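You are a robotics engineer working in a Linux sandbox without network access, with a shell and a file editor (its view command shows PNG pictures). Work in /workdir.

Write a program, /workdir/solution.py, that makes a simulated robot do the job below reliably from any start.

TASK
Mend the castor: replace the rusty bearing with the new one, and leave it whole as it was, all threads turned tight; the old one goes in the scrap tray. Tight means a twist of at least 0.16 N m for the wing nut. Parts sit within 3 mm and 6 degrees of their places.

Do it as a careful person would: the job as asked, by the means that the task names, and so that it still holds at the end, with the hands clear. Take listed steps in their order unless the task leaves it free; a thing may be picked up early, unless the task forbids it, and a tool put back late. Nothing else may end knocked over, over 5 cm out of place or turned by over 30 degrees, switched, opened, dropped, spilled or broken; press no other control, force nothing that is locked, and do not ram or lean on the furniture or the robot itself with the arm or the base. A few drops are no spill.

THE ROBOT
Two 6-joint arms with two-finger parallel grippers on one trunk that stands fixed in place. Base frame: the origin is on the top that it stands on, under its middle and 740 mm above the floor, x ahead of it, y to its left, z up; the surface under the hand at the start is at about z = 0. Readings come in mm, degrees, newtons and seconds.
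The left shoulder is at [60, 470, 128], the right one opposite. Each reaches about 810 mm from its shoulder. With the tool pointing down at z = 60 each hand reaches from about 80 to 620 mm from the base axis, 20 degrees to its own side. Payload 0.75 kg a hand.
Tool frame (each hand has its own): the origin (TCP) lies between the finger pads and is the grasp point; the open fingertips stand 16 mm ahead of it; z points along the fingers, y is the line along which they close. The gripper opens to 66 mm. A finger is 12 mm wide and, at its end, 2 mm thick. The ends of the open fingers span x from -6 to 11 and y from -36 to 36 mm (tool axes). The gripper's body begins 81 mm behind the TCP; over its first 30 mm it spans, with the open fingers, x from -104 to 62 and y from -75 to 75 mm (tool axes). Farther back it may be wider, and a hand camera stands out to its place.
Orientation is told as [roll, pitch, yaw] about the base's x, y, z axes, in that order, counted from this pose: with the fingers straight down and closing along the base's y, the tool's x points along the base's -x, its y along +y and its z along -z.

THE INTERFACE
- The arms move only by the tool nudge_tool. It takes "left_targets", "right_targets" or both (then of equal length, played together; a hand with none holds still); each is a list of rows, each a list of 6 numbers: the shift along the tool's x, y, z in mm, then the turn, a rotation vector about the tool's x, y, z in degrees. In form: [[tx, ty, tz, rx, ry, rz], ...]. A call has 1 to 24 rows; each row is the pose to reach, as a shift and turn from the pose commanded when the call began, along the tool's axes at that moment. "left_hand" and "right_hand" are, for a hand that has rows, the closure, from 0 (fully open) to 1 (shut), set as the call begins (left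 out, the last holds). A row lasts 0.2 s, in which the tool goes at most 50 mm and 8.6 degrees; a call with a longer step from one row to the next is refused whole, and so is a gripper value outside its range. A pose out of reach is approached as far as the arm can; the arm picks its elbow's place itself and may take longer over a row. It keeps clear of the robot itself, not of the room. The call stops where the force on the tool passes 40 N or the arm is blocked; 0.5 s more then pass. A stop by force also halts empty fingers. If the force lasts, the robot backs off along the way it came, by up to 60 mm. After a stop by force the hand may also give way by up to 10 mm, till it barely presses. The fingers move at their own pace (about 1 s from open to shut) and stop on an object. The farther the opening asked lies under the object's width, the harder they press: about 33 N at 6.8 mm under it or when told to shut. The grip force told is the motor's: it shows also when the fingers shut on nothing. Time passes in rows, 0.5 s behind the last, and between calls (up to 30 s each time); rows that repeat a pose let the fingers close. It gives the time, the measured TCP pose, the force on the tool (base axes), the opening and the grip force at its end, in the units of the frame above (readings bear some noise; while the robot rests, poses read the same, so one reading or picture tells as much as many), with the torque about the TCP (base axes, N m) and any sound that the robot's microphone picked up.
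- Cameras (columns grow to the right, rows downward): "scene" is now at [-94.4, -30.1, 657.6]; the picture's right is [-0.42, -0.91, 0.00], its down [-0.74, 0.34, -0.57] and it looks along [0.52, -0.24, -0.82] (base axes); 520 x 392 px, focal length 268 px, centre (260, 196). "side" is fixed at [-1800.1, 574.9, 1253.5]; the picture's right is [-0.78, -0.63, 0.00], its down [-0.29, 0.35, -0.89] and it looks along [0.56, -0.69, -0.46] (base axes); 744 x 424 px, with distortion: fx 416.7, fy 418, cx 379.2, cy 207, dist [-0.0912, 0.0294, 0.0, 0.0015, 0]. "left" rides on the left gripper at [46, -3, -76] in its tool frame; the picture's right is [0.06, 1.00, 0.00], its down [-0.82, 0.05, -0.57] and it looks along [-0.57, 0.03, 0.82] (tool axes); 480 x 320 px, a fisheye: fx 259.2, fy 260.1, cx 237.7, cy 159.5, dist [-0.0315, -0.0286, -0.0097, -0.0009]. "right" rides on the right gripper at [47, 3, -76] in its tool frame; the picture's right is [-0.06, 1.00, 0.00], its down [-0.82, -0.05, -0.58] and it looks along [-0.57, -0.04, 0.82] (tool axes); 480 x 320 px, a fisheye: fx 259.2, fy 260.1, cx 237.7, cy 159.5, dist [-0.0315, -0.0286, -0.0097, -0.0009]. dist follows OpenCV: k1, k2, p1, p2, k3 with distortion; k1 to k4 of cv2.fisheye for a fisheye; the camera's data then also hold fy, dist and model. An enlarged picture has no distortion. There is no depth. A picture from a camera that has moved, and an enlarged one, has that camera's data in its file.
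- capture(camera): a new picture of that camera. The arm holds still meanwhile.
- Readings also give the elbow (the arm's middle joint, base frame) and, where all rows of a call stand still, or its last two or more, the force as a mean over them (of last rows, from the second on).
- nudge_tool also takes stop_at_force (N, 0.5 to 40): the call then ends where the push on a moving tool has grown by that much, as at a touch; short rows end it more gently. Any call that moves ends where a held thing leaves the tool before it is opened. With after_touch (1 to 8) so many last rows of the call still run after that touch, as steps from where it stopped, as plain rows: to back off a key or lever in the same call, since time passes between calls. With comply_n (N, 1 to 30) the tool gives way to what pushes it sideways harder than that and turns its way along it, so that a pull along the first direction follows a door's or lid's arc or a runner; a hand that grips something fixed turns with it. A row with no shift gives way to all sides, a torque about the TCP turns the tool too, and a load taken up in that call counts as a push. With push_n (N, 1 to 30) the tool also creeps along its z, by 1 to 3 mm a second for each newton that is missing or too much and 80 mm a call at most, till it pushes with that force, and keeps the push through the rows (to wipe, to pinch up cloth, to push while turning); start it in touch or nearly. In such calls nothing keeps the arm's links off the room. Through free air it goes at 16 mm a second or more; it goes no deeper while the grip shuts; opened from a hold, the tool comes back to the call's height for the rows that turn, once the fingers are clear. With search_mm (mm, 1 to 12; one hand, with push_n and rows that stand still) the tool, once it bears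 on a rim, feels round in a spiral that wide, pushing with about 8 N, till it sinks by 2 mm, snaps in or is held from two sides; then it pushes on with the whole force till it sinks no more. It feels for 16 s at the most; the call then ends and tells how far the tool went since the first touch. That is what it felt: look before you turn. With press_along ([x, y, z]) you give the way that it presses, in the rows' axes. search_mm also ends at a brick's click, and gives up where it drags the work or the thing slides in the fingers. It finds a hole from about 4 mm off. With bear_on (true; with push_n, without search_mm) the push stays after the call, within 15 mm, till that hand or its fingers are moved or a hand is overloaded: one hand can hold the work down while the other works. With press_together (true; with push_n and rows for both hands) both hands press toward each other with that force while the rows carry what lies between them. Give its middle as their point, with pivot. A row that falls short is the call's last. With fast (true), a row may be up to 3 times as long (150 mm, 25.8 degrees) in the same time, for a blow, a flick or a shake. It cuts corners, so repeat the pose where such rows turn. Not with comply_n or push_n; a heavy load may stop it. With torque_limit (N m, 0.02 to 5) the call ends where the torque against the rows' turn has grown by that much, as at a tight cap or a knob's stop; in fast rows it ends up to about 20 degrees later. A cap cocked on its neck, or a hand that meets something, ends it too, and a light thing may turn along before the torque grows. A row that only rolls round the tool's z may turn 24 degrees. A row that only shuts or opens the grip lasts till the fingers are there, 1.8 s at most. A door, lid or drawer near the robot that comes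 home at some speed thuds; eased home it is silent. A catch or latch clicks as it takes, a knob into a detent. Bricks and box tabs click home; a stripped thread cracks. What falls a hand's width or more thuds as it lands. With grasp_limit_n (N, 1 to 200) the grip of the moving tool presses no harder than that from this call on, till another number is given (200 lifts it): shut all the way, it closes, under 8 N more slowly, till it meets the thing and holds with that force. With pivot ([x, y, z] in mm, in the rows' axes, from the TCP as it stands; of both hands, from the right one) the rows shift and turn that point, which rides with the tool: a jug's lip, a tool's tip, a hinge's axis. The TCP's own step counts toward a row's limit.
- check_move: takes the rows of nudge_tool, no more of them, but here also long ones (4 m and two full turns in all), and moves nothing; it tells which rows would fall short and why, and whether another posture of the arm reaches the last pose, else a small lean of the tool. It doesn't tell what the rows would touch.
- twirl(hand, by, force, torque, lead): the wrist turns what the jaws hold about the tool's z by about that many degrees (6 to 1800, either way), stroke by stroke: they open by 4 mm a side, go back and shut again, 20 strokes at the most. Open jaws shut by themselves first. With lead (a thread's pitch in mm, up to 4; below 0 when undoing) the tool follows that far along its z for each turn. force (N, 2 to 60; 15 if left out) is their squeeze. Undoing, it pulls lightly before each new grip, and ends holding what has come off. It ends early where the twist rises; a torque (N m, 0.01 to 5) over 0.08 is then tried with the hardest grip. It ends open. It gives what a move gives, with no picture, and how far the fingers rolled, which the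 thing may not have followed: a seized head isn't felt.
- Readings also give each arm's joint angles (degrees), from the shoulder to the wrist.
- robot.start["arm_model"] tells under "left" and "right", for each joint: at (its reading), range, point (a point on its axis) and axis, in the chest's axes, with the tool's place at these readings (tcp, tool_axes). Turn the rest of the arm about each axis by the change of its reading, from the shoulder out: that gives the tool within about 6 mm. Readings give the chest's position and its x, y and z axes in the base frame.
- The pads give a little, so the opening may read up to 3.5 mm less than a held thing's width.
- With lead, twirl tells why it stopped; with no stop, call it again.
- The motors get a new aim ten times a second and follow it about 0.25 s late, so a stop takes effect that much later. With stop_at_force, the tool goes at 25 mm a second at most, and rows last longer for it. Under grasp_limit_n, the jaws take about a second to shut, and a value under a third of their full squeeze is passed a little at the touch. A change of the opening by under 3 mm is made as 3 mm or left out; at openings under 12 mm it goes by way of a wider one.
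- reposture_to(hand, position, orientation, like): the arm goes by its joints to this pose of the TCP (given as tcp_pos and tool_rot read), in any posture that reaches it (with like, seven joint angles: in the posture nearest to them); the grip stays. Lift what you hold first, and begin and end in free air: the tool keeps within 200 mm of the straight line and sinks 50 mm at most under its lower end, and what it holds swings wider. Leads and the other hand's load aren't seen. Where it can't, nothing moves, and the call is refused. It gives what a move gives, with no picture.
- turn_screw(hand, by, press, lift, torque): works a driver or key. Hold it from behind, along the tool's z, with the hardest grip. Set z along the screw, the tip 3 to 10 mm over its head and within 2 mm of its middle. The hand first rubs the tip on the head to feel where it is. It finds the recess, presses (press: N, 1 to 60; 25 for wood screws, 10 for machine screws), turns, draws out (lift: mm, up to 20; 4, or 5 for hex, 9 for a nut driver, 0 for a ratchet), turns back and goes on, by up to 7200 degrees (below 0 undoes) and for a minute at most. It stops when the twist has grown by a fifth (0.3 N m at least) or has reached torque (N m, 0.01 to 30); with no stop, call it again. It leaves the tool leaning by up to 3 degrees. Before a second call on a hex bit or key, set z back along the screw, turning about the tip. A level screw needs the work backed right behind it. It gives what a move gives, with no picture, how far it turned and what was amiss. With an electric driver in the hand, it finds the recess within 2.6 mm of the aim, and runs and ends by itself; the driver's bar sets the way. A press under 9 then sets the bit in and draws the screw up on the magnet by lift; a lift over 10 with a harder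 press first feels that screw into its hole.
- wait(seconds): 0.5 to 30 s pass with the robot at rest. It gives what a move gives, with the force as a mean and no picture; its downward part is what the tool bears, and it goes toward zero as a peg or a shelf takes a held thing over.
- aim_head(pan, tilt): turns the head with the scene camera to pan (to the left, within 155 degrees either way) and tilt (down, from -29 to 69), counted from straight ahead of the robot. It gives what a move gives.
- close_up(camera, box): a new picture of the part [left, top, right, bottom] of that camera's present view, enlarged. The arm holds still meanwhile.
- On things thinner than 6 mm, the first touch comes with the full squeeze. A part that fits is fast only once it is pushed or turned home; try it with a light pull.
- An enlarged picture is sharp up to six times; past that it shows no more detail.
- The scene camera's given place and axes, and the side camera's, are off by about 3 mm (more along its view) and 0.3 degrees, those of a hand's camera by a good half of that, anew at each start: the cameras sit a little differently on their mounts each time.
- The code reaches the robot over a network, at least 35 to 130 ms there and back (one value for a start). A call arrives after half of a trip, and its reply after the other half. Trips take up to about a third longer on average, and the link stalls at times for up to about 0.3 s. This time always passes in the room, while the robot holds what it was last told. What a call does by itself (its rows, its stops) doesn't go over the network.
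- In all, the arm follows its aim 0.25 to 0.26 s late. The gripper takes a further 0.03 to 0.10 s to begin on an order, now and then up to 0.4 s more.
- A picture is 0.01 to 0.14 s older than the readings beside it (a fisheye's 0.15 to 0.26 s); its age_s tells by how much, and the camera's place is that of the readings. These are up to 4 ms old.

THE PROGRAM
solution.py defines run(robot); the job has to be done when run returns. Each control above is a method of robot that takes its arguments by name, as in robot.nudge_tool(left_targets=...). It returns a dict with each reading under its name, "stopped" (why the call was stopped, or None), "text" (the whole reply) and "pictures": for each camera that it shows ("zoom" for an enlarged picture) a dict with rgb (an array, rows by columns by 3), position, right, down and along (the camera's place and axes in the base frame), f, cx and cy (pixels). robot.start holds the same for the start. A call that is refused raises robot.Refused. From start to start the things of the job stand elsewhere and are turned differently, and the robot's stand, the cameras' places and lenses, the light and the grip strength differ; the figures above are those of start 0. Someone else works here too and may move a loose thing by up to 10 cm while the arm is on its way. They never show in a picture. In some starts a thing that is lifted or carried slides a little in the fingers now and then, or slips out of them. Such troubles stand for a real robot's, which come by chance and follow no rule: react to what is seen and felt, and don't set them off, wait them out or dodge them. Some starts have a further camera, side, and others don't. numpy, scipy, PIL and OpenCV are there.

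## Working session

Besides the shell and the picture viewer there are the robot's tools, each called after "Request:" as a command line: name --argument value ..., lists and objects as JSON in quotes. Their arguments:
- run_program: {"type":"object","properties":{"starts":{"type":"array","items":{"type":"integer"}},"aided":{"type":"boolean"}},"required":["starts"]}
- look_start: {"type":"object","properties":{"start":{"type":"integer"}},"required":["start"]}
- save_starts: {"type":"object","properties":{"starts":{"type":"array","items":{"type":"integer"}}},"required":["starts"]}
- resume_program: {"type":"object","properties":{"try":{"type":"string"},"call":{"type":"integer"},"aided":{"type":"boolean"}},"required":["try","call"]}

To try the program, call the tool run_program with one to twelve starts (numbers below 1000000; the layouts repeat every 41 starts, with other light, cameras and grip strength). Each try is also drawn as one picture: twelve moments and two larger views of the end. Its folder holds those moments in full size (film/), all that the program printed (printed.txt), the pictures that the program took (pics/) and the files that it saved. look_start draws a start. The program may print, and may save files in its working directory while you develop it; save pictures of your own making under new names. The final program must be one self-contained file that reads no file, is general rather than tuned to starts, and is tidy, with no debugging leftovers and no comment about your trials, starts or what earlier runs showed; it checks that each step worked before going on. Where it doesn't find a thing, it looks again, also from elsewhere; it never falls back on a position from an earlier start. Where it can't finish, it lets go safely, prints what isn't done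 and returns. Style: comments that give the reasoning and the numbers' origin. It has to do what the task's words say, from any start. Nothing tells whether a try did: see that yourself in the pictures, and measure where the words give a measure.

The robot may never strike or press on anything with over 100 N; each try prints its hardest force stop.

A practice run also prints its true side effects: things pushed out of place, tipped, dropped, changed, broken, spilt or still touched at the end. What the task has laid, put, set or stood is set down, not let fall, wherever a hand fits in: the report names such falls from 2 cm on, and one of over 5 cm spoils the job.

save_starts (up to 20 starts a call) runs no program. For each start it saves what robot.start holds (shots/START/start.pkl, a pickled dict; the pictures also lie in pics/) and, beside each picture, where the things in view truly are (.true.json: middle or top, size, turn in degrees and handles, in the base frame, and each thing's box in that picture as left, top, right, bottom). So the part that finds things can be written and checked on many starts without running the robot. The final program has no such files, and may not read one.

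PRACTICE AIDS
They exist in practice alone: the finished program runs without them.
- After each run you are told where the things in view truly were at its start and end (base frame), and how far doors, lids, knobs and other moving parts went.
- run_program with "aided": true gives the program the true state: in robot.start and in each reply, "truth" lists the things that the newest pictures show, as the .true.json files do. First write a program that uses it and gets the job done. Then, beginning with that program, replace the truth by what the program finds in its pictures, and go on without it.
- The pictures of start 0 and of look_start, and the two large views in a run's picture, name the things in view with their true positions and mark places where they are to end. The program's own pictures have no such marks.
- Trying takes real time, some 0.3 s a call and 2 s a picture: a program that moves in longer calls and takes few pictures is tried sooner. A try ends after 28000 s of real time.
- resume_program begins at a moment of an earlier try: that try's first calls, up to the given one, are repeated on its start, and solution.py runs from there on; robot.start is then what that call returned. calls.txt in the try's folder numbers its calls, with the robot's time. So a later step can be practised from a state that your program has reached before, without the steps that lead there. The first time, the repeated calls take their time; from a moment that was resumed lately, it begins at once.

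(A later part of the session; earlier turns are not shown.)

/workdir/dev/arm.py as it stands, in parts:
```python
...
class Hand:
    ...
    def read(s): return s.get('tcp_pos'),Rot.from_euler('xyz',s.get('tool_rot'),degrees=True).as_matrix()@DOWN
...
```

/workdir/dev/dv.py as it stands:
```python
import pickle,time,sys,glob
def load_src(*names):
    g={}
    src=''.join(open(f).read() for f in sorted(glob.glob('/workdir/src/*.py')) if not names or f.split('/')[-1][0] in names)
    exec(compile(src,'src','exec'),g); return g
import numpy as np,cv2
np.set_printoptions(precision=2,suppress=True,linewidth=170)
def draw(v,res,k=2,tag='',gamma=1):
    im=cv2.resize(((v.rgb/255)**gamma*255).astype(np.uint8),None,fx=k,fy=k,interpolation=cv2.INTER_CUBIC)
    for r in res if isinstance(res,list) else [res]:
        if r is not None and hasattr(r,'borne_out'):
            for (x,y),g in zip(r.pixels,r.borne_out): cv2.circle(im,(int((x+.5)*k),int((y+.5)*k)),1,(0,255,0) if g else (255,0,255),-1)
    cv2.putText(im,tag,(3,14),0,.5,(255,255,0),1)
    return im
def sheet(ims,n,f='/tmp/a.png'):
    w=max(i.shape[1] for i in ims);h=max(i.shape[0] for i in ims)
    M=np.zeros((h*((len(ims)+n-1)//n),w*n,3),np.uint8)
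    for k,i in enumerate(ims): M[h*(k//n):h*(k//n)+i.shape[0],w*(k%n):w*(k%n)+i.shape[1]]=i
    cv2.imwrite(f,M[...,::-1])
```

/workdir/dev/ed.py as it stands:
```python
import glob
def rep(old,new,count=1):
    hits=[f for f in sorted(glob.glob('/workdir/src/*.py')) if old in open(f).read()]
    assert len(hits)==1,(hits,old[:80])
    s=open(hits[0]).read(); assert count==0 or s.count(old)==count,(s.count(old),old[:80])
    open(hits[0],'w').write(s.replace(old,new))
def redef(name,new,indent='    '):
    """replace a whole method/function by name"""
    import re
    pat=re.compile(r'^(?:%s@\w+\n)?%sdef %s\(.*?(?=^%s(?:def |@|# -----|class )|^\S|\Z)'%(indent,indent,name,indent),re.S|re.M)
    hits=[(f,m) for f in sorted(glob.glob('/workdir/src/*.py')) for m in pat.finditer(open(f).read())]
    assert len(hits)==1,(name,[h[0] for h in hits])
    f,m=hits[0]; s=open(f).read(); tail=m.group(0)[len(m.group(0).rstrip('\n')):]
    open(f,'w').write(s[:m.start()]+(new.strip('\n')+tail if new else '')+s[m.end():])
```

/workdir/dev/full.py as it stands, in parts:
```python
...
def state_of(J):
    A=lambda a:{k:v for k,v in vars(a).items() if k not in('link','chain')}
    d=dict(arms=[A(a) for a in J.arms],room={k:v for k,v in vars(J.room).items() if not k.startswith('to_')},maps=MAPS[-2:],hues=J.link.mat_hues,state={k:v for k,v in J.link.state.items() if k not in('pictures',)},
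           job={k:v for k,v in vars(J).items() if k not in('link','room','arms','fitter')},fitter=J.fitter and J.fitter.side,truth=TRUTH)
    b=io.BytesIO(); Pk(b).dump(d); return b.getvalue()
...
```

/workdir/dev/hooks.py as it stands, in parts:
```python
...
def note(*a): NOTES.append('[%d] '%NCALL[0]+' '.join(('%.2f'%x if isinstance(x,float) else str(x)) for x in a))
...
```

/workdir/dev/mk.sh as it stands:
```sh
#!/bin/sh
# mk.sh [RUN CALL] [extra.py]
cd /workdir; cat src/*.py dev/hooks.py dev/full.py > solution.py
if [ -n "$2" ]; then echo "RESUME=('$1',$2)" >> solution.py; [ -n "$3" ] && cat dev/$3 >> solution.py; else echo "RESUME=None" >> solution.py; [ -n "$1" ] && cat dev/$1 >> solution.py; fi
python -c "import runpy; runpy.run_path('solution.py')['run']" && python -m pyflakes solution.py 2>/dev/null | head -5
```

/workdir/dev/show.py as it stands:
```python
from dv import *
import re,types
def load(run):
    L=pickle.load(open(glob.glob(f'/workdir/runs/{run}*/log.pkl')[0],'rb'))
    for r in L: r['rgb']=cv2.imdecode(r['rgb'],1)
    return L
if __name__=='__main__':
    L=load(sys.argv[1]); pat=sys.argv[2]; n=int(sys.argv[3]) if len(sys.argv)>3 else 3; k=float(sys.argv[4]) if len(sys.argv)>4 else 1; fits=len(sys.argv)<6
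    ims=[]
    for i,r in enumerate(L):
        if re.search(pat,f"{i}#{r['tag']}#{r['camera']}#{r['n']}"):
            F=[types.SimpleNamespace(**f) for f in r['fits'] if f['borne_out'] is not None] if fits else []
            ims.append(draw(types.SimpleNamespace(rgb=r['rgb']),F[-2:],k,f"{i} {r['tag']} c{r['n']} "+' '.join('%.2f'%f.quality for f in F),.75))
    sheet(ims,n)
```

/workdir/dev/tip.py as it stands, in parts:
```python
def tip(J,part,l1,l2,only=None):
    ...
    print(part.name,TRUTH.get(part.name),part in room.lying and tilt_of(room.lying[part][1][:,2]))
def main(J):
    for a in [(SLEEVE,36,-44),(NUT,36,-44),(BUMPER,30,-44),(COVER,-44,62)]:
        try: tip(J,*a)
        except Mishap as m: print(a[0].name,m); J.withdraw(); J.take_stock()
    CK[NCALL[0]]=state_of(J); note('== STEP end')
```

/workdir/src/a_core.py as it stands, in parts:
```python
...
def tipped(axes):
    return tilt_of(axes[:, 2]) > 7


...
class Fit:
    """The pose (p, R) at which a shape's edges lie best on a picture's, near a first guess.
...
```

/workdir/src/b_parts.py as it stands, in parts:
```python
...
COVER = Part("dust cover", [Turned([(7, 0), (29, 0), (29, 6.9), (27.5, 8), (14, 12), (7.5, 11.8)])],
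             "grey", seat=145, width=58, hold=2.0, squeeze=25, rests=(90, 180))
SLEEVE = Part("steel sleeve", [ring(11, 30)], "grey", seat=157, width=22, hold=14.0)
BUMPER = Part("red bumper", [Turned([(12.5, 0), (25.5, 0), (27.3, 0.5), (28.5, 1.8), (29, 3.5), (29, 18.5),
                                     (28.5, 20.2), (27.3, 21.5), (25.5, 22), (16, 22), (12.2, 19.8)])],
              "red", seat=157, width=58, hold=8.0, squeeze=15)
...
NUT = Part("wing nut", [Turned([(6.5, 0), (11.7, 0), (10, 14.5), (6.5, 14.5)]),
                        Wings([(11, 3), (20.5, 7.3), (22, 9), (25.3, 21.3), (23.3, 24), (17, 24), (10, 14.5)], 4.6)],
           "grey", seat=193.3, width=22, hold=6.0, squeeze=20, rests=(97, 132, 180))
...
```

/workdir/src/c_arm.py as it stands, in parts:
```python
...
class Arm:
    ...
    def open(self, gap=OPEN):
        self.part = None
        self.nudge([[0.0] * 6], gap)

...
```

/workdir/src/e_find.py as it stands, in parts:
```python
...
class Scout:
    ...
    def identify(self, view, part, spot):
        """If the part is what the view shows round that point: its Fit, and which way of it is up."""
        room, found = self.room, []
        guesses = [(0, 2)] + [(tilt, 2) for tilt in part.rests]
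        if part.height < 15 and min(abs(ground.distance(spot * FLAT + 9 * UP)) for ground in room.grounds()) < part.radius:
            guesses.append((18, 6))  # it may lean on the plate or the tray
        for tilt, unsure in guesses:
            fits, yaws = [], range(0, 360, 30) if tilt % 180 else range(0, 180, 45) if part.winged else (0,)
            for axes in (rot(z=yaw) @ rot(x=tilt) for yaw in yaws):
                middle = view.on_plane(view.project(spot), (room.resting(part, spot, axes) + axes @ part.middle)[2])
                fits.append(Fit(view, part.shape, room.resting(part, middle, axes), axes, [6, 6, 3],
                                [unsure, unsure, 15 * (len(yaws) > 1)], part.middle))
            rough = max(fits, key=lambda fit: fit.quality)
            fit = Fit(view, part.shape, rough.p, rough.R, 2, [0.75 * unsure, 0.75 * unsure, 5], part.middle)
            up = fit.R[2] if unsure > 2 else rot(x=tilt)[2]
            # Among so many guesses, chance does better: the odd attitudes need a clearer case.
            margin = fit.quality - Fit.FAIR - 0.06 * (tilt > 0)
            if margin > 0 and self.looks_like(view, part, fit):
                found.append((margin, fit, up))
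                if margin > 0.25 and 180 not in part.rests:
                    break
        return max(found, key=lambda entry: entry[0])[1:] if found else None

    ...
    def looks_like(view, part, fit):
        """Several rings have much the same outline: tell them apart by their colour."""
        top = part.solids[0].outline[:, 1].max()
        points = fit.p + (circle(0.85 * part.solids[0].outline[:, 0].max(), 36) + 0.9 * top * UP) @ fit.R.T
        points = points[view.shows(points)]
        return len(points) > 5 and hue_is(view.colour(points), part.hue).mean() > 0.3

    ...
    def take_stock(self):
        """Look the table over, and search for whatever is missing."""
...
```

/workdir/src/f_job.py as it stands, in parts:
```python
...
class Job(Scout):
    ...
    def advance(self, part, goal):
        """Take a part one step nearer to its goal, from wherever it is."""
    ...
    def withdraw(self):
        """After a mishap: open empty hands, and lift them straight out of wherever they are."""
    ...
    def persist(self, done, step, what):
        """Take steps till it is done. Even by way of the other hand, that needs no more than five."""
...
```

```bash
cd /workdir; grep -vE "colour|trim|shift" runs/054_start31/notes.txt | cut -c1-200 | awk -F'[][]' '$2>=368' | head -130
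```

```text
[368]     l open<set_down 1 tip [438.3 223.9   7.3] F [-6.  2.  2.] Tz 0.04 gap 33.70 j7 39 
[369]     l line<set_down 8 tip [436.4 223.4  56.9] F [14. -6. -3.] Tz -0.15 gap 33.70 j7 43 
[370]     l open<set_down 1 tip [437.  223.   58.4] F [20. -9. -2.] Tz -0.10 gap 65.70 j7 43 
[371]     l swing<travel 21 tip [235.  379.1 308. ] F [ 3. -2.  5.] Tz 0.12 gap 65.70 j7 3 
[374]   fit 4 find_tray<take_stock Box q 0.90 moved [ 0.7 -0.4  0.   0.  -0.  -0.1] p [ 288.1 -212.6    0. ] tilt 0.0 yaw -77
[375]   fit 5 identify<search_view steel sleeve q 0.51 moved [-1.1 -0.7 -1.6  1.9 -0.1 -0. ] p [445.6 210.4  -1.6] tilt 1.9 TRUE [452.0, 213.0, 10.0] -4.00 108.00 90
[375]   fit 5 identify<search_view steel sleeve q 0.55 moved [ 0.3  0.1 -0.3  0.3 -0.2 -0.1] p [446.  210.6  -1.9] tilt 2.2 TRUE [452.0, 213.0, 10.0] -4.00 108.00 90
[375]   fit 5 identify<search_view steel sleeve q 0.66 moved [-1.4 -0.9 -1.5 -0.1  0.4 18.3] p [434.4 206.4   9.6] tilt 90.5 TRUE [452.0, 213.0, 10.0] -4.00 108.00 90
[375]   fit 5 identify<search_view steel sleeve q 0.74 moved [-1.  -0.7 -1.9 -0.2  0.7 18.1] p [463.3 215.9   8.9] tilt 89.3 TRUE [452.0, 213.0, 10.0] -4.00 108.00 90
[375]   fit 5 identify<search_view steel sleeve q 0.74 moved [ -1.   -0.7  -1.9  -0.2   0.6 -11.9] p [463.3 215.9   8.9] tilt 89.2 TRUE [452.0, 213.0, 10.0] -4.00 108.00 90
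[375]   fit 5 identify<search_view steel sleeve q 0.74 moved [ 0.3  0.1 -0.3 -0.   0.1  0. ] p [463.5 216.    8.6] tilt 89.2 TRUE [452.0, 213.0, 10.0] -4.00 108.00 90
[375] == TIPPED steel sleeve {'name': 'steel sleeve', 'centre': [452.0, 213.0, 10.0], 'size': [22.0, 22.0, 30.0], 'yaw': 108.0, 'tilt': 90, 'foot_top_z': [-4.0, 25.0]} (array([461.7, 215.3,  11. ]), a
[375] == TIP wing nut 36 -44
[376]     r swing<travel 22 tip [285.4   4.9 129. ] F [-1. -6.  0.] Tz -0.01 gap 64.70 j7 66 
[377]     r swing<travel 9 tip [223.3  75.2  69.4] F [ -1. -11.  -0.] Tz 0.02 gap 64.70 j7 77 
[378]   fit 6 spot_lying<pick_up wing nut q 0.00 moved [-0.2 -0.  -0.1  0.  -0.  -0. ] p [218.   72.5  -0.1] tilt 0.0 yaw -69 TRUE [248.0, -16.0, 12.0] 0.00 -69.00 0
[378]   fit 6 spot_lying<pick_up wing nut q 0.00 moved [-1.   0.1 -0.5 -0.1  0.   0.6] p [217.1  72.6  -0.5] tilt 0.1 yaw -68 TRUE [248.0, -16.0, 12.0] 0.00 -69.00 0
[378]   fit 6 spot_lying<pick_up wing nut q 0.00 moved [-0.   0.1  0.  -0.   0.   0.1] p [217.1  72.7  -0.5] tilt 0.1 yaw -68 TRUE [248.0, -16.0, 12.0] 0.00 -69.00 0
[378]   fit 6 spot_lying<pick_up wing nut q 0.07 moved [15.7 -8.  20.4  0.4  0.9 -5. ] p [233.6  64.7  20.4] tilt 0.9 yaw -74 TRUE [248.0, -16.0, 12.0] 0.00 -69.00 0
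[378]   fit 6 spot_lying<pick_up wing nut q 0.08 moved [-0.1  0.9  0.5 -0.1  0.1  0.9] p [233.5  65.6  20.9] tilt 1.0 yaw -73 TRUE [248.0, -16.0, 12.0] 0.00 -69.00 0
[378] !! MISHAP the wing nut isn't where it lay spot_lying<pick_up<tip<main
[379]     r swing<travel 22 tip [ 284.4 -329.7  291.6] F [3. 5. 6.] Tz -0.11 gap 64.70 j7 11 
[380]     r swing<travel 9 tip [ 236.8 -379.7  305.3] F [2. 4. 5.] Tz -0.13 gap 64.70 j7 -0 
[383]   fit 8 find_tray<take_stock Box q 0.93 moved [ 0.5 -0.2  0.  -0.  -0.  -0.2] p [ 288.1 -212.3    0. ] tilt 0.0 yaw -77
[384]   fit 9 identify<search_view wing nut q 0.76 moved [ 8.  -1.8 -0.3 -0.5 -1.3 21.3] p [246.8 -16.9  -0.2] tilt 1.4 yaw 111 TRUE [248.0, -16.0, 12.0] 0.00 -69.00 0
[384]   fit 9 identify<search_view wing nut q 0.65 moved [  7.8  -1.6   0.6  -0.5  -0.7 -24.3] p [246.4 -16.8   0.6] tilt 0.6 yaw 111 TRUE [248.0, -16.0, 12.0] 0.00 -69.00 0
[384]   fit 9 identify<search_view wing nut q 0.76 moved [ 0.2 -0.  -0.5 -0.1 -0.3 -0.2] p [247.1 -16.9  -0.7] tilt 1.7 yaw 111 TRUE [248.0, -16.0, 12.0] 0.00 -69.00 0
[384] == TIP red bumper 30 -44
[385]     l swing<travel 17 tip [250.  177.4  70. ] F [2. 0. 4.] Tz 0.01 gap 65.70 j7 8 
[386]   fit 10 spot_lying<pick_up red bumper q 0.87 moved [-3.8 -1.4  0.6  0.1 -0.1  0. ] p [243.5 176.3   0.6] tilt 0.1 TRUE [254.0, 182.0, 11.0] 0.00 -91.00 0
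[387]     l line<reach 6 tip [248.2 175.6  31.5] F [2. 0. 4.] Tz -0.08 gap 65.70 j7 15 
[388]   fit 11 pick_up<tip red bumper q 0.83 moved [-2.3 -1.9  0.   0.1  0.8  0. ] p [244.9 175.8   0. ] tilt 0.8 TRUE [254.0, 182.0, 11.0] 0.00 -91.00 0
[392]     l line<reach 4 tip [248.9 174.1   9.5] F [ 0. -2.  5.] Tz -0.01 gap 65.70 j7 22 
[394]     l take<pick_up 1 tip [249.3 177.5   7.6] F [ 0. -0.  3.] Tz -0.06 gap 56.40 j7 22 
[395]     l line<pick_up 6 tip [249.  178.8  66.6] F [ 1. -0. -7.] Tz 0.09 gap 56.40 j7 9 
[396]     l swing<travel 23 tip [378.9 299.5  96.1] F [-11.   6.  -2.] Tz 0.08 gap 56.40 j7 2 
[397]   fit 12 check_load<check_ground red bumper q 0.82 moved [ 0.2  2.   1.  -0.3 -0.4  0.3] p [371.6 303.5  96.1] tilt 73.8 TRUE [387.0, 295.0, 100.0] 58.00 -96.00 72
[398]     l line<reach 6 tip [379.1 300.3  34.2] F [1. 1. 3.] Tz -0.05 gap 56.40 j7 2 
[400]     l press<set_down 8 tip [378.9 300.3  27.9] F [-2.  2.  3.] Tz -0.09 gap 56.40 j7 2 3
[401]     l open<set_down 1 tip [379.2 300.4  27.1] F [-0.  0.  2.] Tz -0.07 gap 66.00 j7 2 
[402]     l line<set_down 9 tip [375.9 301.6  77.9] F [ 0. -1. -5.] Tz 0.11 gap 66.00 j7 2 
[403]     l open<set_down 1 tip [376.  301.5  78.1] F [ 2. -1. -4.] Tz 0.11 gap 66.00 j7 2 
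[404]     l swing<travel 18 tip [235.6 378.8 307.9] F [ 4. -1.  5.] Tz 0.08 gap 66.00 j7 3 
[407]   fit 14 find_tray<take_stock Box q 0.89 moved [ 0.5 -0.3  0.   0.  -0.  -0.1] p [ 288.2 -212.6    0. ] tilt 0.0 yaw -77
[408]   fit 15 identify<search_view red bumper q 0.93 moved [ 0.6  0.8 -3.9 -0.2 -0.5  6.9] p [385.5 297.6  25. ] tilt 89.5 TRUE [396.0, 293.0, 29.0] -12.00 -113.00 90
[408]   fit 15 identify<search_view red bumper q 0.93 moved [  0.6   0.8  -4.   -0.2  -0.4 -23.1] p [385.5 297.6  24.9] tilt 89.5 TRUE [396.0, 293.0, 29.0] -12.00 -113.00 90
[408]   fit 15 identify<search_view red bumper q 0.84 moved [ 0.4  0.7 -3.7 -0.2 -0.6  6.8] p [405.5 288.9  25.4] tilt 90.6 TRUE [396.0, 293.0, 29.0] -12.00 -113.00 90
[408]   fit 15 identify<search_view red bumper q 0.84 moved [  0.4   0.7  -3.7  -0.3  -0.7 -23.1] p [405.6 288.9  25.4] tilt 90.6 TRUE [396.0, 293.0, 29.0] -12.00 -113.00 90
[408]   fit 15 identify<search_view red bumper q 0.93 moved [ 0.6  0.4 -0.8  0.   0.   0.1] p [386.1 298.   24.2] tilt 89.5 TRUE [396.0, 293.0, 29.0] -12.00 -113.00 90
[408] == TIPPED red bumper {'name': 'red bumper', 'centre': [396.0, 293.0, 29.0], 'size': [58.0, 58.0, 22.0], 'yaw': -113.0, 'tilt': 90, 'foot_top_z': [-12.0, 70.0]} (array([382.5, 295.8,  29. ]), arr
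[408] == TIP dust cover -44 62
[409]     l swing<travel 21 tip [144.7 140.3  63.4] F [-3. 11.  0.] Tz 0.06 gap 66.00 j7 1 
[410]   fit 16 spot_lying<pick_up dust cover q 0.98 moved [ 3.9  2.7 -2.   0.4 -0.1 -0. ] p [147.6 139.1  -2. ] tilt 0.4 TRUE [151.0, 143.0, 6.0] 0.00 -96.00 0
[411]     l line<reach 7 tip [141.8 137.1  21.5] F [-0. -1.  4.] Tz 0.02 gap 66.00 j7 1 
[413]   fit 17 pick_up<tip dust cover q 0.96 moved [-0.3 -0.1 -0.6  0.6 -0.  -0. ] p [143.5 136.4  -0.6] tilt 0.6 TRUE [151.0, 143.0, 6.0] 0.00 -96.00 0
[416]     l line<reach 4 tip [144.6 138.6   4.7] F [ 1. -1.  5.] Tz -0.01 gap 66.00 j7 1 
[419]     l take<pick_up 1 tip [144.8 139.7   4.5] F [ 4. -3.  6.] Tz -0.20 gap 56.40 j7 1 
[420]     l line<pick_up 6 tip [142.9 140.   59.2] F [ 0. -2. -4.] Tz 0.10 gap 56.40 j7 1 
[421]     l swing<travel 7 tip [150.9 145.4 127.2] F [ 1. -1. -5.] Tz 0.12 gap 56.40 j7 0 
[422]     l swing<travel 22 tip [272.7 164.4  75.9] F [ 4. -6. -3.] Tz -0.01 gap 56.40 j7 14 
[423]     l swing<travel 9 tip [248.7 179.1 101.2] F [ 5. -4. -1.] Tz 0.06 gap 56.40 j7 18 
[424]   fit 18 check_load<check_ground dust cover q 0.92 moved [ 2.6 -0.4  0.3 -0.4 -0.2 -0.1] p [251.  174.9 105.7] tilt 108.1 TRUE [267.0, 188.0, 105.0] 67.00 174.00 108
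[425]     l line<reach 7 tip [247.7 180.3  39.5] F [3. 0. 5.] Tz 0.00 gap 56.40 j7 3 
[427]     l press<set_down 8 tip [245.3 176.2  25.5] F [-4.  4.  8.] Tz 0.09 gap 56.40 j7 0 3
[428]     l open<set_down 1 tip [244.5 176.4  23. ] F [-1.  3.  4.] Tz -0.04 gap 66.00 j7 0 
[429]     l line<set_down 8 tip [243.1 179.3  82.9] F [ 0.  1. -8.] Tz -0.05 gap 66.00 j7 12 
[430]     l open<set_down 1 tip [243.2 179.2  83.1] F [ 0. -0. -8.] Tz -0.04 gap 66.00 j7 12 
[431]     l swing<travel 22 tip [238.2 377.1 306. ] F [ 1. -2. -5.] Tz 0.10 gap 66.00 j7 2 
[434]   fit 20 find_tray<take_stock Box q 0.91 moved [ 0.7 -0.4  0.   0.  -0.  -0.1] p [ 288.2 -212.6    0. ] tilt 0.0 yaw -77
[435]   fit 21 identify<search_view dust cover q 0.85 moved [ 1.8  1.   1.1 -0.1  0.1  0. ] p [265.4 214.2   1.1] tilt 0.2 TRUE [267.0, 188.0, 29.0] -10.00 179.00 106
[435]   fit 21 identify<search_view dust cover q 0.85 moved [-0.1 -0.1  0.2 -0.   0.   0. ] p [265.3 214.1   1.2] tilt 0.2 TRUE [267.0, 188.0, 29.0] -10.00 179.00 106
[435]   fit 21 identify<search_view dust cover q 0.94 moved [ 0.6  0.3 -2.  -0.3  0.6  0. ] p [264.3 213.5  10. ] tilt 179.4 TRUE [267.0, 188.0, 29.0] -10.00 179.00 106
[435]   fit 21 identify<search_view dust cover q 0.94 moved [ 0.2  0.1 -0.4  0.  -0.   0. ] p [264.5 213.6   9.7] tilt 179.4 TRUE [267.0, 188.0, 29.0] -10.00 179.00 106
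[435] == TIPPED dust cover {'name': 'dust cover', 'centre': [267.0, 188.0, 29.0], 'size': [58.0, 58.0, 12.0], 'yaw': 179.0, 'tilt': 106, 'foot_top_z': [-10.0, 67.0]} (array([263.1, 212.8,  12. ]), arr
[435] == STEP end
```

```bash
cd /workdir/dev; python show.py 054 '.' 6 0.55
```

```text
(no output)
```

View /tmp/a.png

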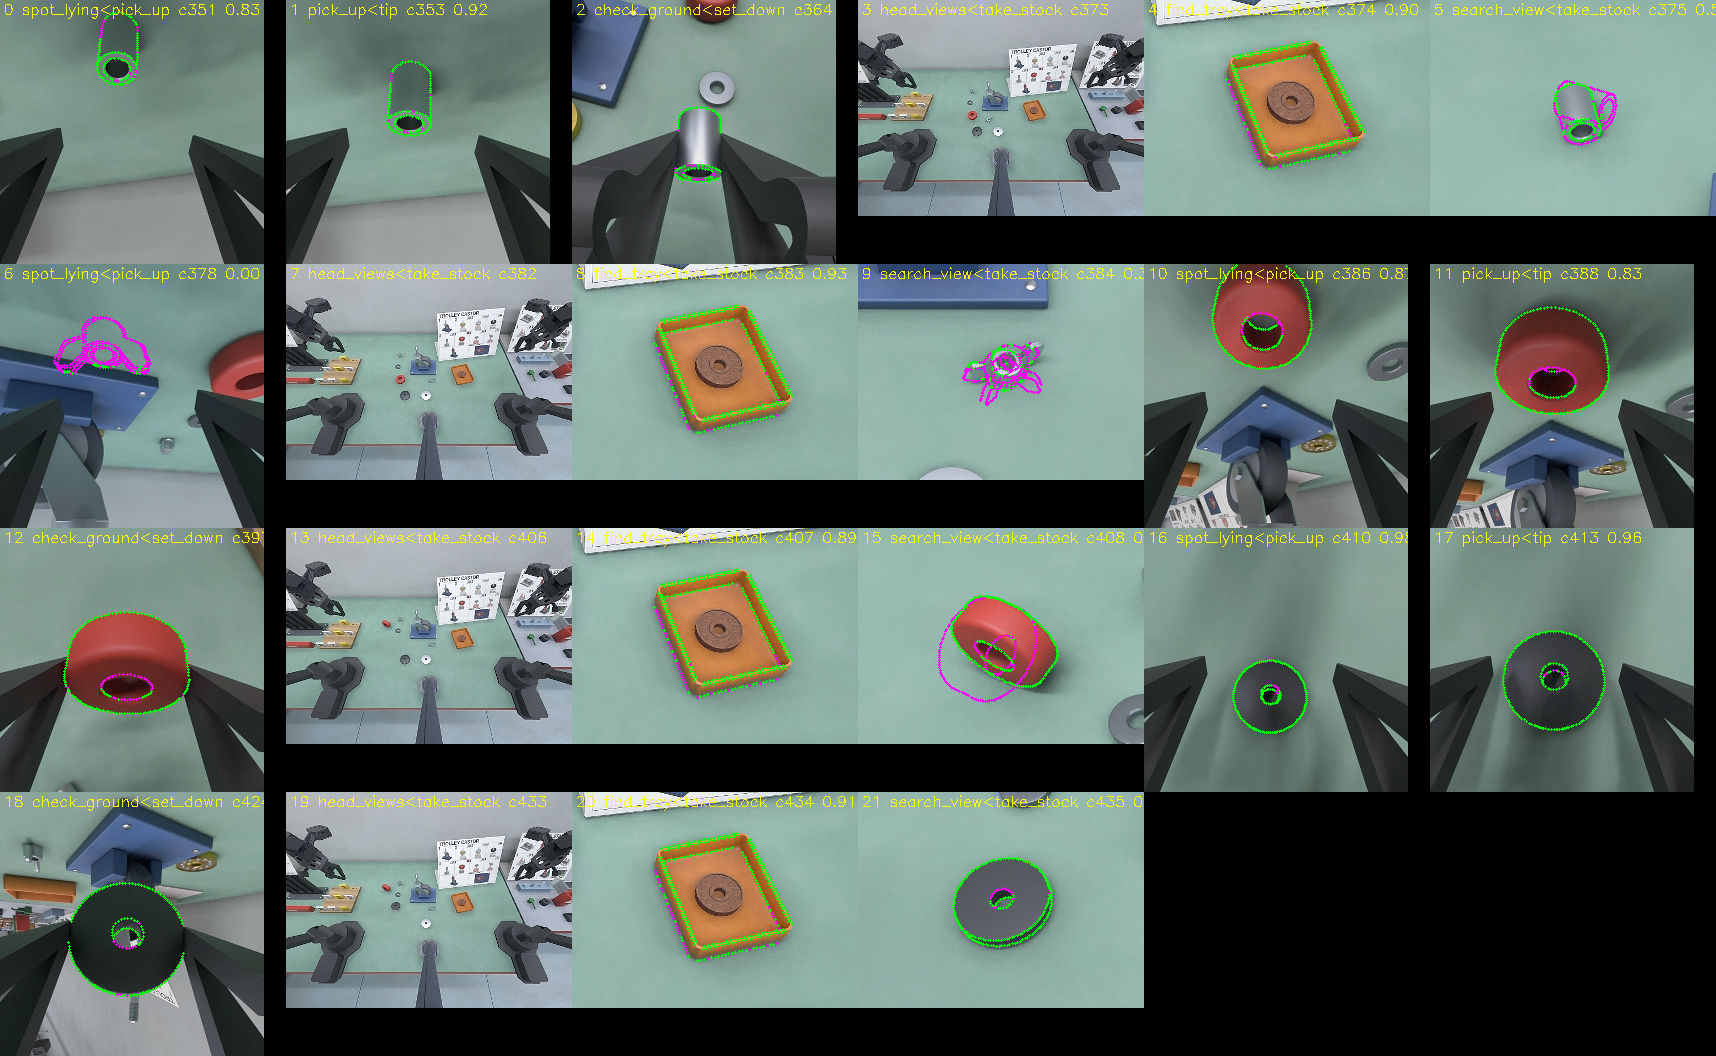

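```bash
cd /workdir; cat > /tmp/e.py <<'E'
from ed import *
rep('''            margin = fit.quality - Fit.FAIR - 0.06 * (tilt > 0)
            if margin > 0 and self.looks_like(view, part, fit):
                found.append((margin, fit, up))
                if margin > 0.25 and 180 not in part.rests:
                    break
        return max(found, key=lambda entry: entry[0])[1:] if found else None''','''            if fit.quality > Fit.FAIR + 0.06 * (tilt > 0) and self.looks_like(view, part, fit):
                found.append((fit.quality - 0.02 * (tilt > 0) - 0.04 * (unsure > 2), fit, up))
                if fit.quality > 0.8 and 180 not in part.rests:
                    break
        return max(found, key=lambda entry: entry[0])[1:] if found else None''')
E
cd dev; PYTHONPATH=. python /tmp/e.py; cd ..; python - <<'E'
s=open('/workdir/dev/tip.py').read()
s=s[:s.index('def main')]
open('/workdir/dev/tip.py','w').write(s)
open('/workdir/dev/tip2.py','w').write(s+'''
def main(J):
    for a in [(NUT,30,-44),(NUT,20,-18)]:
        try: tip(J,*a)
        except Mishap as m: print(a[0].name,m); J.withdraw(); J.take_stock()
    J.steps=[(p,'up') for p in (SLEEVE,NUT,BUMPER,COVER)]+J.steps
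    done=J.is_done
    for p in (SLEEVE,NUT,BUMPER,COVER):
        J.persist(lambda: p in J.room.lying and not tipped(J.room.lying[p][1]), lambda: J.advance(p,J.CASTOR),p.name); del J.steps[0]
        print(TRUTH[p.name])
    CK[NCALL[0]]=state_of(J); note('== STEP end')
''')
E
dev/mk.sh 054 435 tip2.py
```

```text
(no output)
```

Request:
resume_program --try "054_start31" --call 87 --aided true

```text
start 31: the program ran to its end; ended at 332 s after 139 calls; force stops 0; side effects: none; picture: runs/055_start31/film.png
truly, at the start (base frame, mm): new bearing middle [436.0, 76.0, 5.0], turned 11.0 degrees; top race middle [350.0, 70.0, 141.0], turned -90.0 degrees; dust cover middle [350.0, 70.0, 151.0], turned -90.0 degrees; steel sleeve middle [350.0, 70.0, 172.0], turned -90.0 degrees; red bumper middle [350.0, 70.0, 168.0], turned -90.0 degrees; thick washer middle [350.0, 70.0, 190.0], turned -90.0 degrees; wing nut middle [350.0, 70.0, 206.0], turned -90.0 degrees; rusty bearing middle [350.0, 70.0, 133.0], turned -90.0 degrees; castor scrap top [290.0, -212.0, 4.0], turned 103.0 degrees; letter o tile middle [320.0, 515.0, 29.0], turned -90.0 degrees; rupee tile middle [235.0, 515.0, 29.0], turned -90.0 degrees; figure nine tile middle [320.0, 585.0, 29.0], turned -90.0 degrees; letter y tile middle [235.0, 585.0, 29.0], turned -90.0 degrees; figure one tile middle [405.0, 585.0, 29.0], turned -90.0 degrees; tile stand middle [320.0, 585.0, 8.0], turned -90.0 degrees; letter i tile middle [320.0, 655.0, 29.0], turned -90.0 degrees
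truly, at the end (base frame, mm): new bearing middle [436.0, 76.0, 5.0], turned 11.0 degrees; top race middle [350.0, 70.0, 141.0], turned -90.0 degrees; dust cover middle [350.0, 70.0, 151.0], turned -90.0 degrees; red bumper middle [350.0, 70.0, 168.0], turned -90.0 degrees; thick washer middle [350.0, 70.0, 190.0], turned -90.0 degrees; wing nut middle [350.0, 70.0, 213.0], turned 35.0 degrees; rusty bearing middle [350.0, 70.0, 133.0], turned -90.0 degrees; castor scrap top [290.0, -212.0, 4.0], turned 103.0 degrees; scrap tray middle [290.0, -212.0, 14.0], turned 103.0 degrees; rupee tile middle [235.0, 515.0, 29.0], turned -90.0 degrees; letter o tile middle [320.0, 515.0, 29.0], turned -90.0 degrees; leaflet middle [529.0, -262.0, 133.0], turned -82.0 degrees; letter y tile middle [235.0, 585.0, 29.0], turned -90.0 degrees; figure nine tile middle [320.0, 585.0, 29.0], turned -90.0 degrees; tile stand middle [320.0, 585.0, 8.0], turned -90.0 degrees; figure one tile middle [405.0, 585.0, 29.0], turned -90.0 degrees
wing nut the wing nut isn't where it lay
Traceback (most recent call last):
  File "solution.py", line 1949, in run
    main(J)
    ~~~~^^^
  File "solution.py", line 1977, in main
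    try: tip(J,*a)
         ~~~^^^^^^
  File "solution.py", line 1966, in tip
    try: J.pick_up(part,sorted(J.arms,key=lambda a:norm(a.chain.shoulder-room.lying[part][0])))
                        ~~~~~~^^^^^^^^^^^^^^^^^^^^^^^^^^^^^^^^^^^^^^^^^^^^^^^^^^^^^^^^^^^^^^^^
  File "solution.py", line 1966, in <lambda>
    try: J.pick_up(part,sorted(J.arms,key=lambda a:norm(a.chain.shoulder-room.lying[part][0])))
                                                                         ~~~~~~~~~~^^^^^^
KeyError: <<run_path>.Part object at 0x7f3341d7ff00>
left [('new bearing', 'on the castor')] calls 574 pics 115 real 258 cpu 102
```

```bash
cd /workdir; tail -2 runs/054_start31/calls.txt; tail -2 runs/053_start10/calls.txt
```

```text
434 706.2 s close_up
435 706.6 s close_up
666 1036.9 s nudge_tool
667 1036.9 s close_up
```

Request:
resume_program --try "054_start31" --call 435 --aided true

```text
start 31: the program ran to its end; ended at 888 s after 104 calls; force stops 0; side effects: castor cover is still touched; picture: runs/056_start31/film.png
truly, at the start (base frame, mm): new bearing middle [436.0, 76.0, 5.0], turned 11.0 degrees; top race middle [350.0, 70.0, 141.0], turned -90.0 degrees; dust cover middle [350.0, 70.0, 151.0], turned -90.0 degrees; steel sleeve middle [350.0, 70.0, 172.0], turned -90.0 degrees; red bumper middle [350.0, 70.0, 168.0], turned -90.0 degrees; thick washer middle [350.0, 70.0, 190.0], turned -90.0 degrees; wing nut middle [350.0, 70.0, 206.0], turned -90.0 degrees; rusty bearing middle [350.0, 70.0, 133.0], turned -90.0 degrees; castor scrap top [290.0, -212.0, 4.0], turned 103.0 degrees; letter o tile middle [320.0, 515.0, 29.0], turned -90.0 degrees; rupee tile middle [235.0, 515.0, 29.0], turned -90.0 degrees; figure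 nine tile middle [320.0, 585.0, 29.0], turned -90.0 degrees; letter y tile middle [235.0, 585.0, 29.0], turned -90.0 degrees; figure one tile middle [405.0, 585.0, 29.0], turned -90.0 degrees; tile stand middle [320.0, 585.0, 8.0], turned -90.0 degrees; letter i tile middle [320.0, 655.0, 29.0], turned -90.0 degrees
truly, at the end (base frame, mm): new bearing middle [436.0, 76.0, 5.0], turned 11.0 degrees; top race middle [151.0, 19.0, 4.0], turned -145.0 degrees; dust cover middle [264.0, 217.0, 65.0], turned 123.0 degrees; steel sleeve middle [219.0, 107.0, 15.0], turned 57.0 degrees; red bumper middle [171.0, 140.0, 11.0], turned -116.0 degrees; thick washer middle [357.0, 215.0, 3.0], turned -74.0 degrees; wing nut middle [248.0, -16.0, 12.0], turned -69.0 degrees; rusty bearing middle [293.0, -213.0, 9.0], turned -143.0 degrees; castor scrap top [290.0, -212.0, 4.0], turned 103.0 degrees; rupee tile middle [235.0, 515.0, 29.0], turned -90.0 degrees; letter o tile middle [320.0, 515.0, 29.0], turned -90.0 degrees; scrap tray middle [290.0, -212.0, 14.0], turned 103.0 degrees; letter y tile middle [235.0, 585.0, 29.0], turned -90.0 degrees; figure nine tile middle [320.0, 585.0, 29.0], turned -90.0 degrees; tile stand middle [320.0, 585.0, 8.0], turned -90.0 degrees; leaflet middle [529.0, -262.0, 133.0], turned -82.0 degrees
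wing nut the wing nut isn't where it lay
wing nut the wing nut isn't where it lay
{'name': 'steel sleeve', 'centre': [452.0, 213.0, 10.0], 'size': [22.0, 22.0, 30.0], 'yaw': 108.0, 'tilt': 90, 'foot_top_z': [-4.0, 25.0]}
{'name': 'wing nut', 'centre': [248.0, -16.0, 12.0], 'size': [51.0, 23.0, 24.0], 'yaw': -69.0, 'tilt': 0, 'foot_top_z': [0.0, 24.0]}
red bumper: something is in the way under the red bumper
{'name': 'red bumper', 'centre': [396.0, 293.0, 29.0], 'size': [58.0, 58.0, 22.0], 'yaw': -113.0, 'tilt': 90, 'foot_top_z': [-12.0, 70.0]}
dust cover: a pose is out of reach
dust cover: a pose is out of reach
dust cover: a pose is out of reach
dust cover: a pose is out of reach
dust cover: a pose is out of reach
dust cover: a pose is out of reach
dust cover: a pose is out of reach
dust cover: a pose is out of reach
dust cover: a pose is out of reach
dust cover: a pose is out of reach
dust cover: a pose is out of reach
dust cover: a pose is out of reach
dust cover: a pose is out of reach
dust cover: a pose is out of reach
Traceback (most recent call last):
  File "solution.py", line 1949, in run
    main(J)
    ~~~~^^^
  File "solution.py", line 1982, in main
    J.persist(lambda: p in J.room.lying and not tipped(J.room.lying[p][1]), lambda: J.advance(p,J.CASTOR),p.name); del J.steps[0]
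    ~~~~~~~~~^^^^^^^^^^^^^^^^^^^^^^^^^^^^^^^^^^^^^^^^^^^^^^^^^^^^^^^^^^^^^^^^^^^^^^^^^^^^^^^^^^^^^^^^^^^^^^^^^^^^
  File "solution.py", line 1841, in persist
    raise Impasse(f"{what}: {trouble or 'it gets no further'}")
<run_path>.Impasse: dust cover: a pose is out of reach
left [('dust cover', 'up')] calls 539 pics 30 real 264 cpu 112
```

```bash
cd /workdir; grep -vE "colour|trim|shift" runs/056_start31/notes.txt | sed 's/ TRUE.*//' | cut -c1-170 | awk '!(/STEP dust cover held/ && n++>1) && !(/out of reach/ && m++>1)' | grep -v "find_tray" | awk -F'[][]' '$2<447 || $2>455' | head -130
```

```text
[435] == TIP wing nut 30 -44
[436]     r swing<travel 22 tip [256.5 -25.9  79.1] F [-1. -8.  2.] Tz 0.00 gap 64.70 j7 72 
[437]     r swing<travel 4 tip [248.6 -15.9  73.2] F [-1. -8.  1.] Tz 0.00 gap 64.70 j7 74 
[438]   fit 0 spot_lying<pick_up wing nut q 0.16 moved [-1.4  1.5 -0.8  0.2 -0.1  2.1] p [245.  -15.3  -0.8] tilt 0.2 yaw 113
[438]   fit 0 spot_lying<pick_up wing nut q 0.22 moved [-4.1  0.5  4.6  0.3 -1.7  7.4] p [242.7 -16.3   4.6] tilt 1.9 yaw 118
[438]   fit 0 spot_lying<pick_up wing nut q 0.23 moved [ 0.1 -0.  -0.7  0.8 -1.3  1.4] p [243.1 -16.1   3.9] tilt 3.4 yaw 120
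[438]   fit 0 spot_lying<pick_up wing nut q 0.26 moved [-3.8  0.8  3.   0.3 -4.9  7.9] p [243.6 -15.9   3.1] tilt 4.9 yaw 119
[438]   fit 0 spot_lying<pick_up wing nut q 0.26 moved [-0.  -0.  -0.   0.1 -0.3 -0. ] p [243.6 -15.9   3.1] tilt 5.1 yaw 119
[438] !! MISHAP the wing nut isn't where it lay spot_lying<pick_up<tip<main
[439]     r swing<travel 22 tip [ 238.8 -375.7  302.5] F [2. 4. 3.] Tz -0.15 gap 64.70 j7 -0 
[440]     r swing<travel 3 tip [ 239.2 -378.4  301.4] F [-1. -3. -5.] Tz 0.15 gap 64.70 j7 -0 
[444]   fit 3 identify<search_view wing nut q 0.65 moved [ 7.8  0.9  0.7 -0.4 -0.5 20.6] p [246.4 -16.7   0.7] tilt 0.6 yaw 111
[444]   fit 3 identify<search_view wing nut q 0.70 moved [  7.8   0.8   0.2  -0.4  -1.3 -23.5] p [246.6 -16.8   0.2] tilt 1.4 yaw 112
[444]   fit 3 identify<search_view wing nut q 0.72 moved [ 0.1 -0.  -0.3 -0.1 -0.3 -0.2] p [246.8 -16.9  -0.1] tilt 1.7 yaw 111
[444] == TIP wing nut 20 -18
[445]     r swing<travel 24 tip [252.3 -17.6  73.8] F [ -2. -10.  -1.] Tz 0.05 gap 64.70 j7 61 
[446]   fit 4 spot_lying<pick_up wing nut q 0.23 moved [-2.5 -1.8 -1.  -0.1 -1.3  5.3] p [244.2 -18.6  -1. ] tilt 1.4 yaw 117
[446]   fit 4 spot_lying<pick_up wing nut q 0.33 moved [-0.7 -1.5 -7.6  2.4 -2.9 -5. ] p [246.4 -17.8  -7.6] tilt 3.6 yaw 106
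[446]   fit 4 spot_lying<pick_up wing nut q 0.31 moved [-0.  -0.1 -0.5  0.7 -0.8 -0.6] p [246.5 -17.8  -8. ] tilt 4.7 yaw 106
[446]   fit 4 spot_lying<pick_up wing nut q 0.40 moved [-3.1 -1.6 -3.8  0.4 -9.6  7.2] p [245.4 -18.2  -3.6] tilt 9.7 yaw 118
[446]   fit 4 spot_lying<pick_up wing nut q 0.44 moved [-0.4 -0.2  1.   0.5 -0.7 -0.3] p [245.1 -18.3  -2.6] tilt 10.5 yaw 118
[446] !! MISHAP the wing nut isn't where it lay spot_lying<pick_up<tip<main
[457]     l swing<travel 11 tip [376.1 322.8 212.2] F [ 9. -4.  3.] Tz 0.08 gap 66.00 j7 -71 
[458]   fit 12 hand_views<take_stock Box q 0.74 moved [-10.7  11.5 -10.6   0.7   0.8  -0.4] p [335.1  82.  -10.5] tilt 1.0 yaw -91
[460]   fit 14 identify<search_view wing nut q 0.52 moved [ 0.5  4.  -0.9 -0.1 -0.2  5.6] p [242.1 -11.3  -0.9] tilt 0.2 yaw 6
[460]   fit 14 identify<search_view wing nut q 0.74 moved [ 0.6  3.7 -1.   0.   0.3 19.3] p [242.1 -11.5  -1. ] tilt 0.4 yaw 109
[460]   fit 14 identify<search_view wing nut q 0.74 moved [  0.5   3.4  -1.3   0.4   0.1 -25.5] p [241.9 -11.9  -1.3] tilt 0.4 yaw 110
[460]   fit 14 identify<search_view wing nut q 0.74 moved [ 0.  -0.  -0.   0.2  0.4 -0.2] p [242.  -11.5  -1. ] tilt 0.8 yaw 109
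[460] == STEP steel sleeve lying -> on the castor t 752 cpu 15
[461]     l swing<travel 22 tip [439.2 270.5 102.5] F [-1.  1.  3.] Tz -0.05 gap 66.00 j7 45 
[462]     l swing<travel 14 tip [450.1 212.2  67.9] F [-1.  2.  3.] Tz -0.01 gap 66.00 j7 91 
[463]   fit 15 spot_lying<pick_up steel sleeve q 0.82 moved [ 2.3 -2.5  2.8  0.4 -1.5 -3.2] p [464.3 212.   14.2] tilt 91.6
[464]     l line<reach 6 tip [451.6 210.9  31.8] F [1. 0. 4.] Tz 0.01 gap 66.00 j7 99 
[466]   fit 16 pick_up<advance steel sleeve q 0.88 moved [-0.9 -0.4  0.3  0.  -0.2 -0.3] p [460.8 214.8  11.3] tilt 90.2
[467]     l open<pick_up 1 tip [449.  211.7  28.6] F [-2.  2.  2.] Tz 0.08 gap 28.70 j7 99 
[468]     l line<reach 2 tip [448.4 210.7  29.6] F [ 5. -8. -4.] Tz 0.15 gap 28.70 j7 98 
[471]     l line<reach 4 tip [448.7 211.7  10. ] F [ 0. -1.  4.] Tz -0.01 gap 28.70 j7 100 
[474]     l take<pick_up 1 tip [448.2 212.9   7.1] F [-6.  5. -0.] Tz 0.08 gap 19.80 j7 100 
[475]     l line<pick_up 6 tip [447.  212.9  63. ] F [-0. -1. -7.] Tz -0.01 gap 19.80 j7 91 
[475] == STEP steel sleeve held -> on the castor t 780 cpu 16
[476]     l swing<travel 20 tip [356.  259.2 286.4] F [ 1. -2. -5.] Tz 0.11 gap 19.80 j7 1 
[477]     l swing<travel 22 tip [243.  193.8 157.8] F [-1.  6.  0.] Tz 0.03 gap 19.80 j7 -33 
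[478]     l swing<travel 1 tip [241.5 194.8 155.4] F [ 1. -1.  2.] Tz 0.10 gap 19.80 j7 -33 
[479]     l swing<travel 11 tip [216.4 107.6  84.6] F [-1. 12.  0.] Tz -0.19 gap 19.80 j7 -29 
[480]   fit 17 check_load<check_ground steel sleeve q 0.85 moved [ 1.9  0.8 -1.1  0.5 -0.4  0. ] p [215.6 102.8  70.7] tilt 9.5
[481]     l line<reach 6 tip [214.9 106.7  26.2] F [ 0. -1.  2.] Tz -0.07 gap 19.80 j7 -25 
[482]     l press<set_down 8 tip [214.5 106.5  16.9] F [ 2. -1.  7.] Tz -0.04 gap 19.80 j7 -25 3
[483]     l open<set_down 1 tip [213.9 106.4  14. ] F [1. 0. 3.] Tz -0.06 gap 33.70 j7 -25 
[484]     l line<set_down 8 tip [214.6 108.3  68.3] F [ 0. -1. -5.] Tz 0.09 gap 33.70 j7 -27 
[485]     l open<set_down 1 tip [214.2 108.2  69.2] F [ 1. -5. -5.] Tz 0.13 gap 65.70 j7 -27 
[486]     l swing<travel 9 tip [237.  194.8 140.1] F [  3. -11.  -0.] Tz 0.19 gap 65.70 j7 -32 
[487]     l swing<travel 22 tip [241.2 376.5 304.2] F [ 3. -3.  5.] Tz -0.13 gap 65.70 j7 0 
[488]     l swing<travel 4 tip [237.9 379.6 307.4] F [ 5. -0.  5.] Tz -0.13 gap 65.70 j7 3 
[492]   fit 20 identify<search_view steel sleeve q 0.63 moved [-3.9 -2.  -1.7  1.3 -1.4  0. ] p [217.4 106.2  -1.7] tilt 1.9
[492]   fit 20 identify<search_view steel sleeve q 0.66 moved [ 0.   0.  -0.1  0.1 -0.4 -0.1] p [217.6 106.3  -1.8] tilt 2.3
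[492] == STEP red bumper lying -> on the castor t 812 cpu 17
[493]     l swing<travel 17 tip [389.9 289.2  87.7] F [-12.   6.  -1.] Tz -0.06 gap 65.70 j7 6 
[494]   fit 21 spot_lying<pick_up red bumper q 0.89 moved [-4.4  7.7 -2.2  0.6  1.2 -1.7] p [378.2 303.8  27. ] tilt 91.4
[495]     l line<reach 5 tip [392.2 291.   66.7] F [-0. -1.  3.] Tz 0.13 gap 65.70 j7 5 
[496]   fit 22 pick_up<advance red bumper q 0.82 moved [-0.3  0.1 -0.   0.   0.1 -0.3] p [382.2 295.9  29. ] tilt 90.1
[500]     l line<reach 5 tip [390.4 290.6  26.8] F [ 1. -0.  3.] Tz -0.09 gap 65.70 j7 4 
[503]     l take<pick_up 1 tip [389.2 292.   26.9] F [-9.  4.  1.] Tz -0.06 gap 55.40 j7 4 
[504]     l line<pick_up 7 tip [388.2 291.5  81.8] F [ 2. -1. -6.] Tz -0.04 gap 55.40 j7 4 
[504] == STEP red bumper held -> on the castor t 830 cpu 17
[505]     l swing<travel 9 tip [297.5 326.5 150.8] F [10. -4. -1.] Tz -0.10 gap 55.40 j7 5 
[506]     l swing<travel 22 tip [263.6 180.2  73.8] F [ 5. -6. -3.] Tz -0.02 gap 55.40 j7 36 
[507]     l swing<travel 13 tip [139.7 132.7  81.4] F [ 4. -7. -2.] Tz -0.01 gap 55.40 j7 48 
[508]   fit 23 check_load<check_ground red bumper q 0.81 moved [ 0.2 -1.6  1.3  0.2  0.2  0. ] p [140.1 133.3  74.9] tilt 0.7
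[509]     l line<reach 7 tip [138.5 132.7  79.3] F [-1. -0.  1.] Tz 0.01 gap 55.40 j7 53 
[510]     l line<reach 7 tip [136.7 131.7  75.4] F [-2. -1.  2.] Tz 0.08 gap 55.40 j7 57 
[511]     l press<set_down 8 tip [136.8 132.5  69.4] F [-2.  1.  1.] Tz 0.08 gap 55.40 j7 64 3
[512]     l press<set_down 8 tip [138.7 131.9  53.4] F [2. 0. 3.] Tz 0.05 gap 55.40 j7 -14 3
[513]     l press<set_down 8 tip [138.7 132.6  39.4] F [1. 0. 5.] Tz -0.07 gap 55.40 j7 -11 3
[513] !! MISHAP something is in the way under the red bumper set_down<advance<persist<main
[514]     l line<withdraw 4 tip [138.5 132.2  61.5] F [-0. -0. -7.] Tz 0.08 gap 55.40 j7 -21 
[514] == STEP red bumper held -> on the castor t 851 cpu 17
[515]     l swing<travel 7 tip [138.5 134.1  77.2] F [ 0. -1. -6.] Tz 0.12 gap 55.40 j7 2 
[516]   fit 24 check_load<check_ground red bumper q 0.81 moved [ 0.1  0.2  0.1 -0.1 -0.1  0. ] p [138.9 134.9  70.9] tilt 0.6
[517]     l line<reach 6 tip [138.7 134.   77.5] F [ 0. -1. -5.] Tz 0.08 gap 55.40 j7 2 
[518]     l line<reach 7 tip [143.6 128.1  27.3] F [2. 1. 4.] Tz 0.05 gap 55.40 j7 -6 
[519]     l press<set_down 8 tip [143.5 128.   13. ] F [-1. -1.  4.] Tz -0.07 gap 55.40 j7 -6 3
[520]     l press<set_down 8 tip [144.3 126.   10.3] F [-1. -0.  5.] Tz -0.04 gap 55.40 j7 -6 3
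[521]     l open<set_down 1 tip [144.1 127.1   8.8] F [ 2. -1.  2.] Tz -0.04 gap 66.00 j7 -6 
[522]     l line<set_down 8 tip [144.1 128.7  70.4] F [-0.  0. -6.] Tz 0.05 gap 66.00 j7 -15 
[523]     l open<set_down 1 tip [144.1 128.5  70.6] F [-0. -1. -6.] Tz 0.05 gap 66.00 j7 -15 
[524]     l swing<travel 21 tip [237.7 378.8 304.5] F [ 0. -2. -5.] Tz -0.08 gap 66.00 j7 1 
[528]   fit 27 identify<search_view red bumper q 0.92 moved [ 0.3 -0.4 -4.7 -0.3  0.5  0. ] p [171.  140.   -4.7] tilt 0.6
[528]   fit 27 identify<search_view red bumper q 0.92 moved [ 0.2  0.1 -0.6  0.   0.  -0. ] p [171.2 140.1  -5.3] tilt 0.6
[528] == STEP dust cover lying -> on the castor t 871 cpu 18
[529]     l swing<travel 20 tip [265.2 213.9  70.7] F [-6.  6.  0.] Tz -0.09 gap 66.00 j7 32 
[530]   fit 28 spot_lying<pick_up dust cover q 0.90 moved [-1.8 11.5 -5.  -0.9  0.2 -0. ] p [261.3 224.4   7. ] tilt 179.1
[531]     l line<reach 7 tip [263.6 210.1  22.2] F [-0. -1.  5.] Tz 0.10 gap 66.00 j7 28 
[533]   fit 29 pick_up<advance dust cover q 0.79 moved [-1.1 -1.3 -0.7 -0.5 -0.1 -0. ] p [262.1 211.6  11.3] tilt 179.5
[535]     l line<reach 3 tip [259.8 213.3   7. ] F [-1. -0.  3.] Tz -0.06 gap 66.00 j7 26 
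[538]     l take<pick_up 1 tip [261.2 211.8   6.2] F [-2.  1.  2.] Tz -0.13 gap 57.10 j7 26 
[539]     l line<pick_up 7 tip [261.6 213.   63.3] F [-0. -1. -7.] Tz -0.01 gap 57.10 j7 29 
[539] == STEP dust cover held -> on the castor t 888 cpu 19
[539] !! MISHAP a pose is out of reach travel<set_down<advance<persist
[539] == STEP dust cover held -> on the castor t 888 cpu 26
[539] !! MISHAP a pose is out of reach travel<set_down<advance<persist
```

```bash
cd /workdir/dev; python show.py 056 '#(spot|pick|check|search)' 6 0.55
```

```text
(no output)
```

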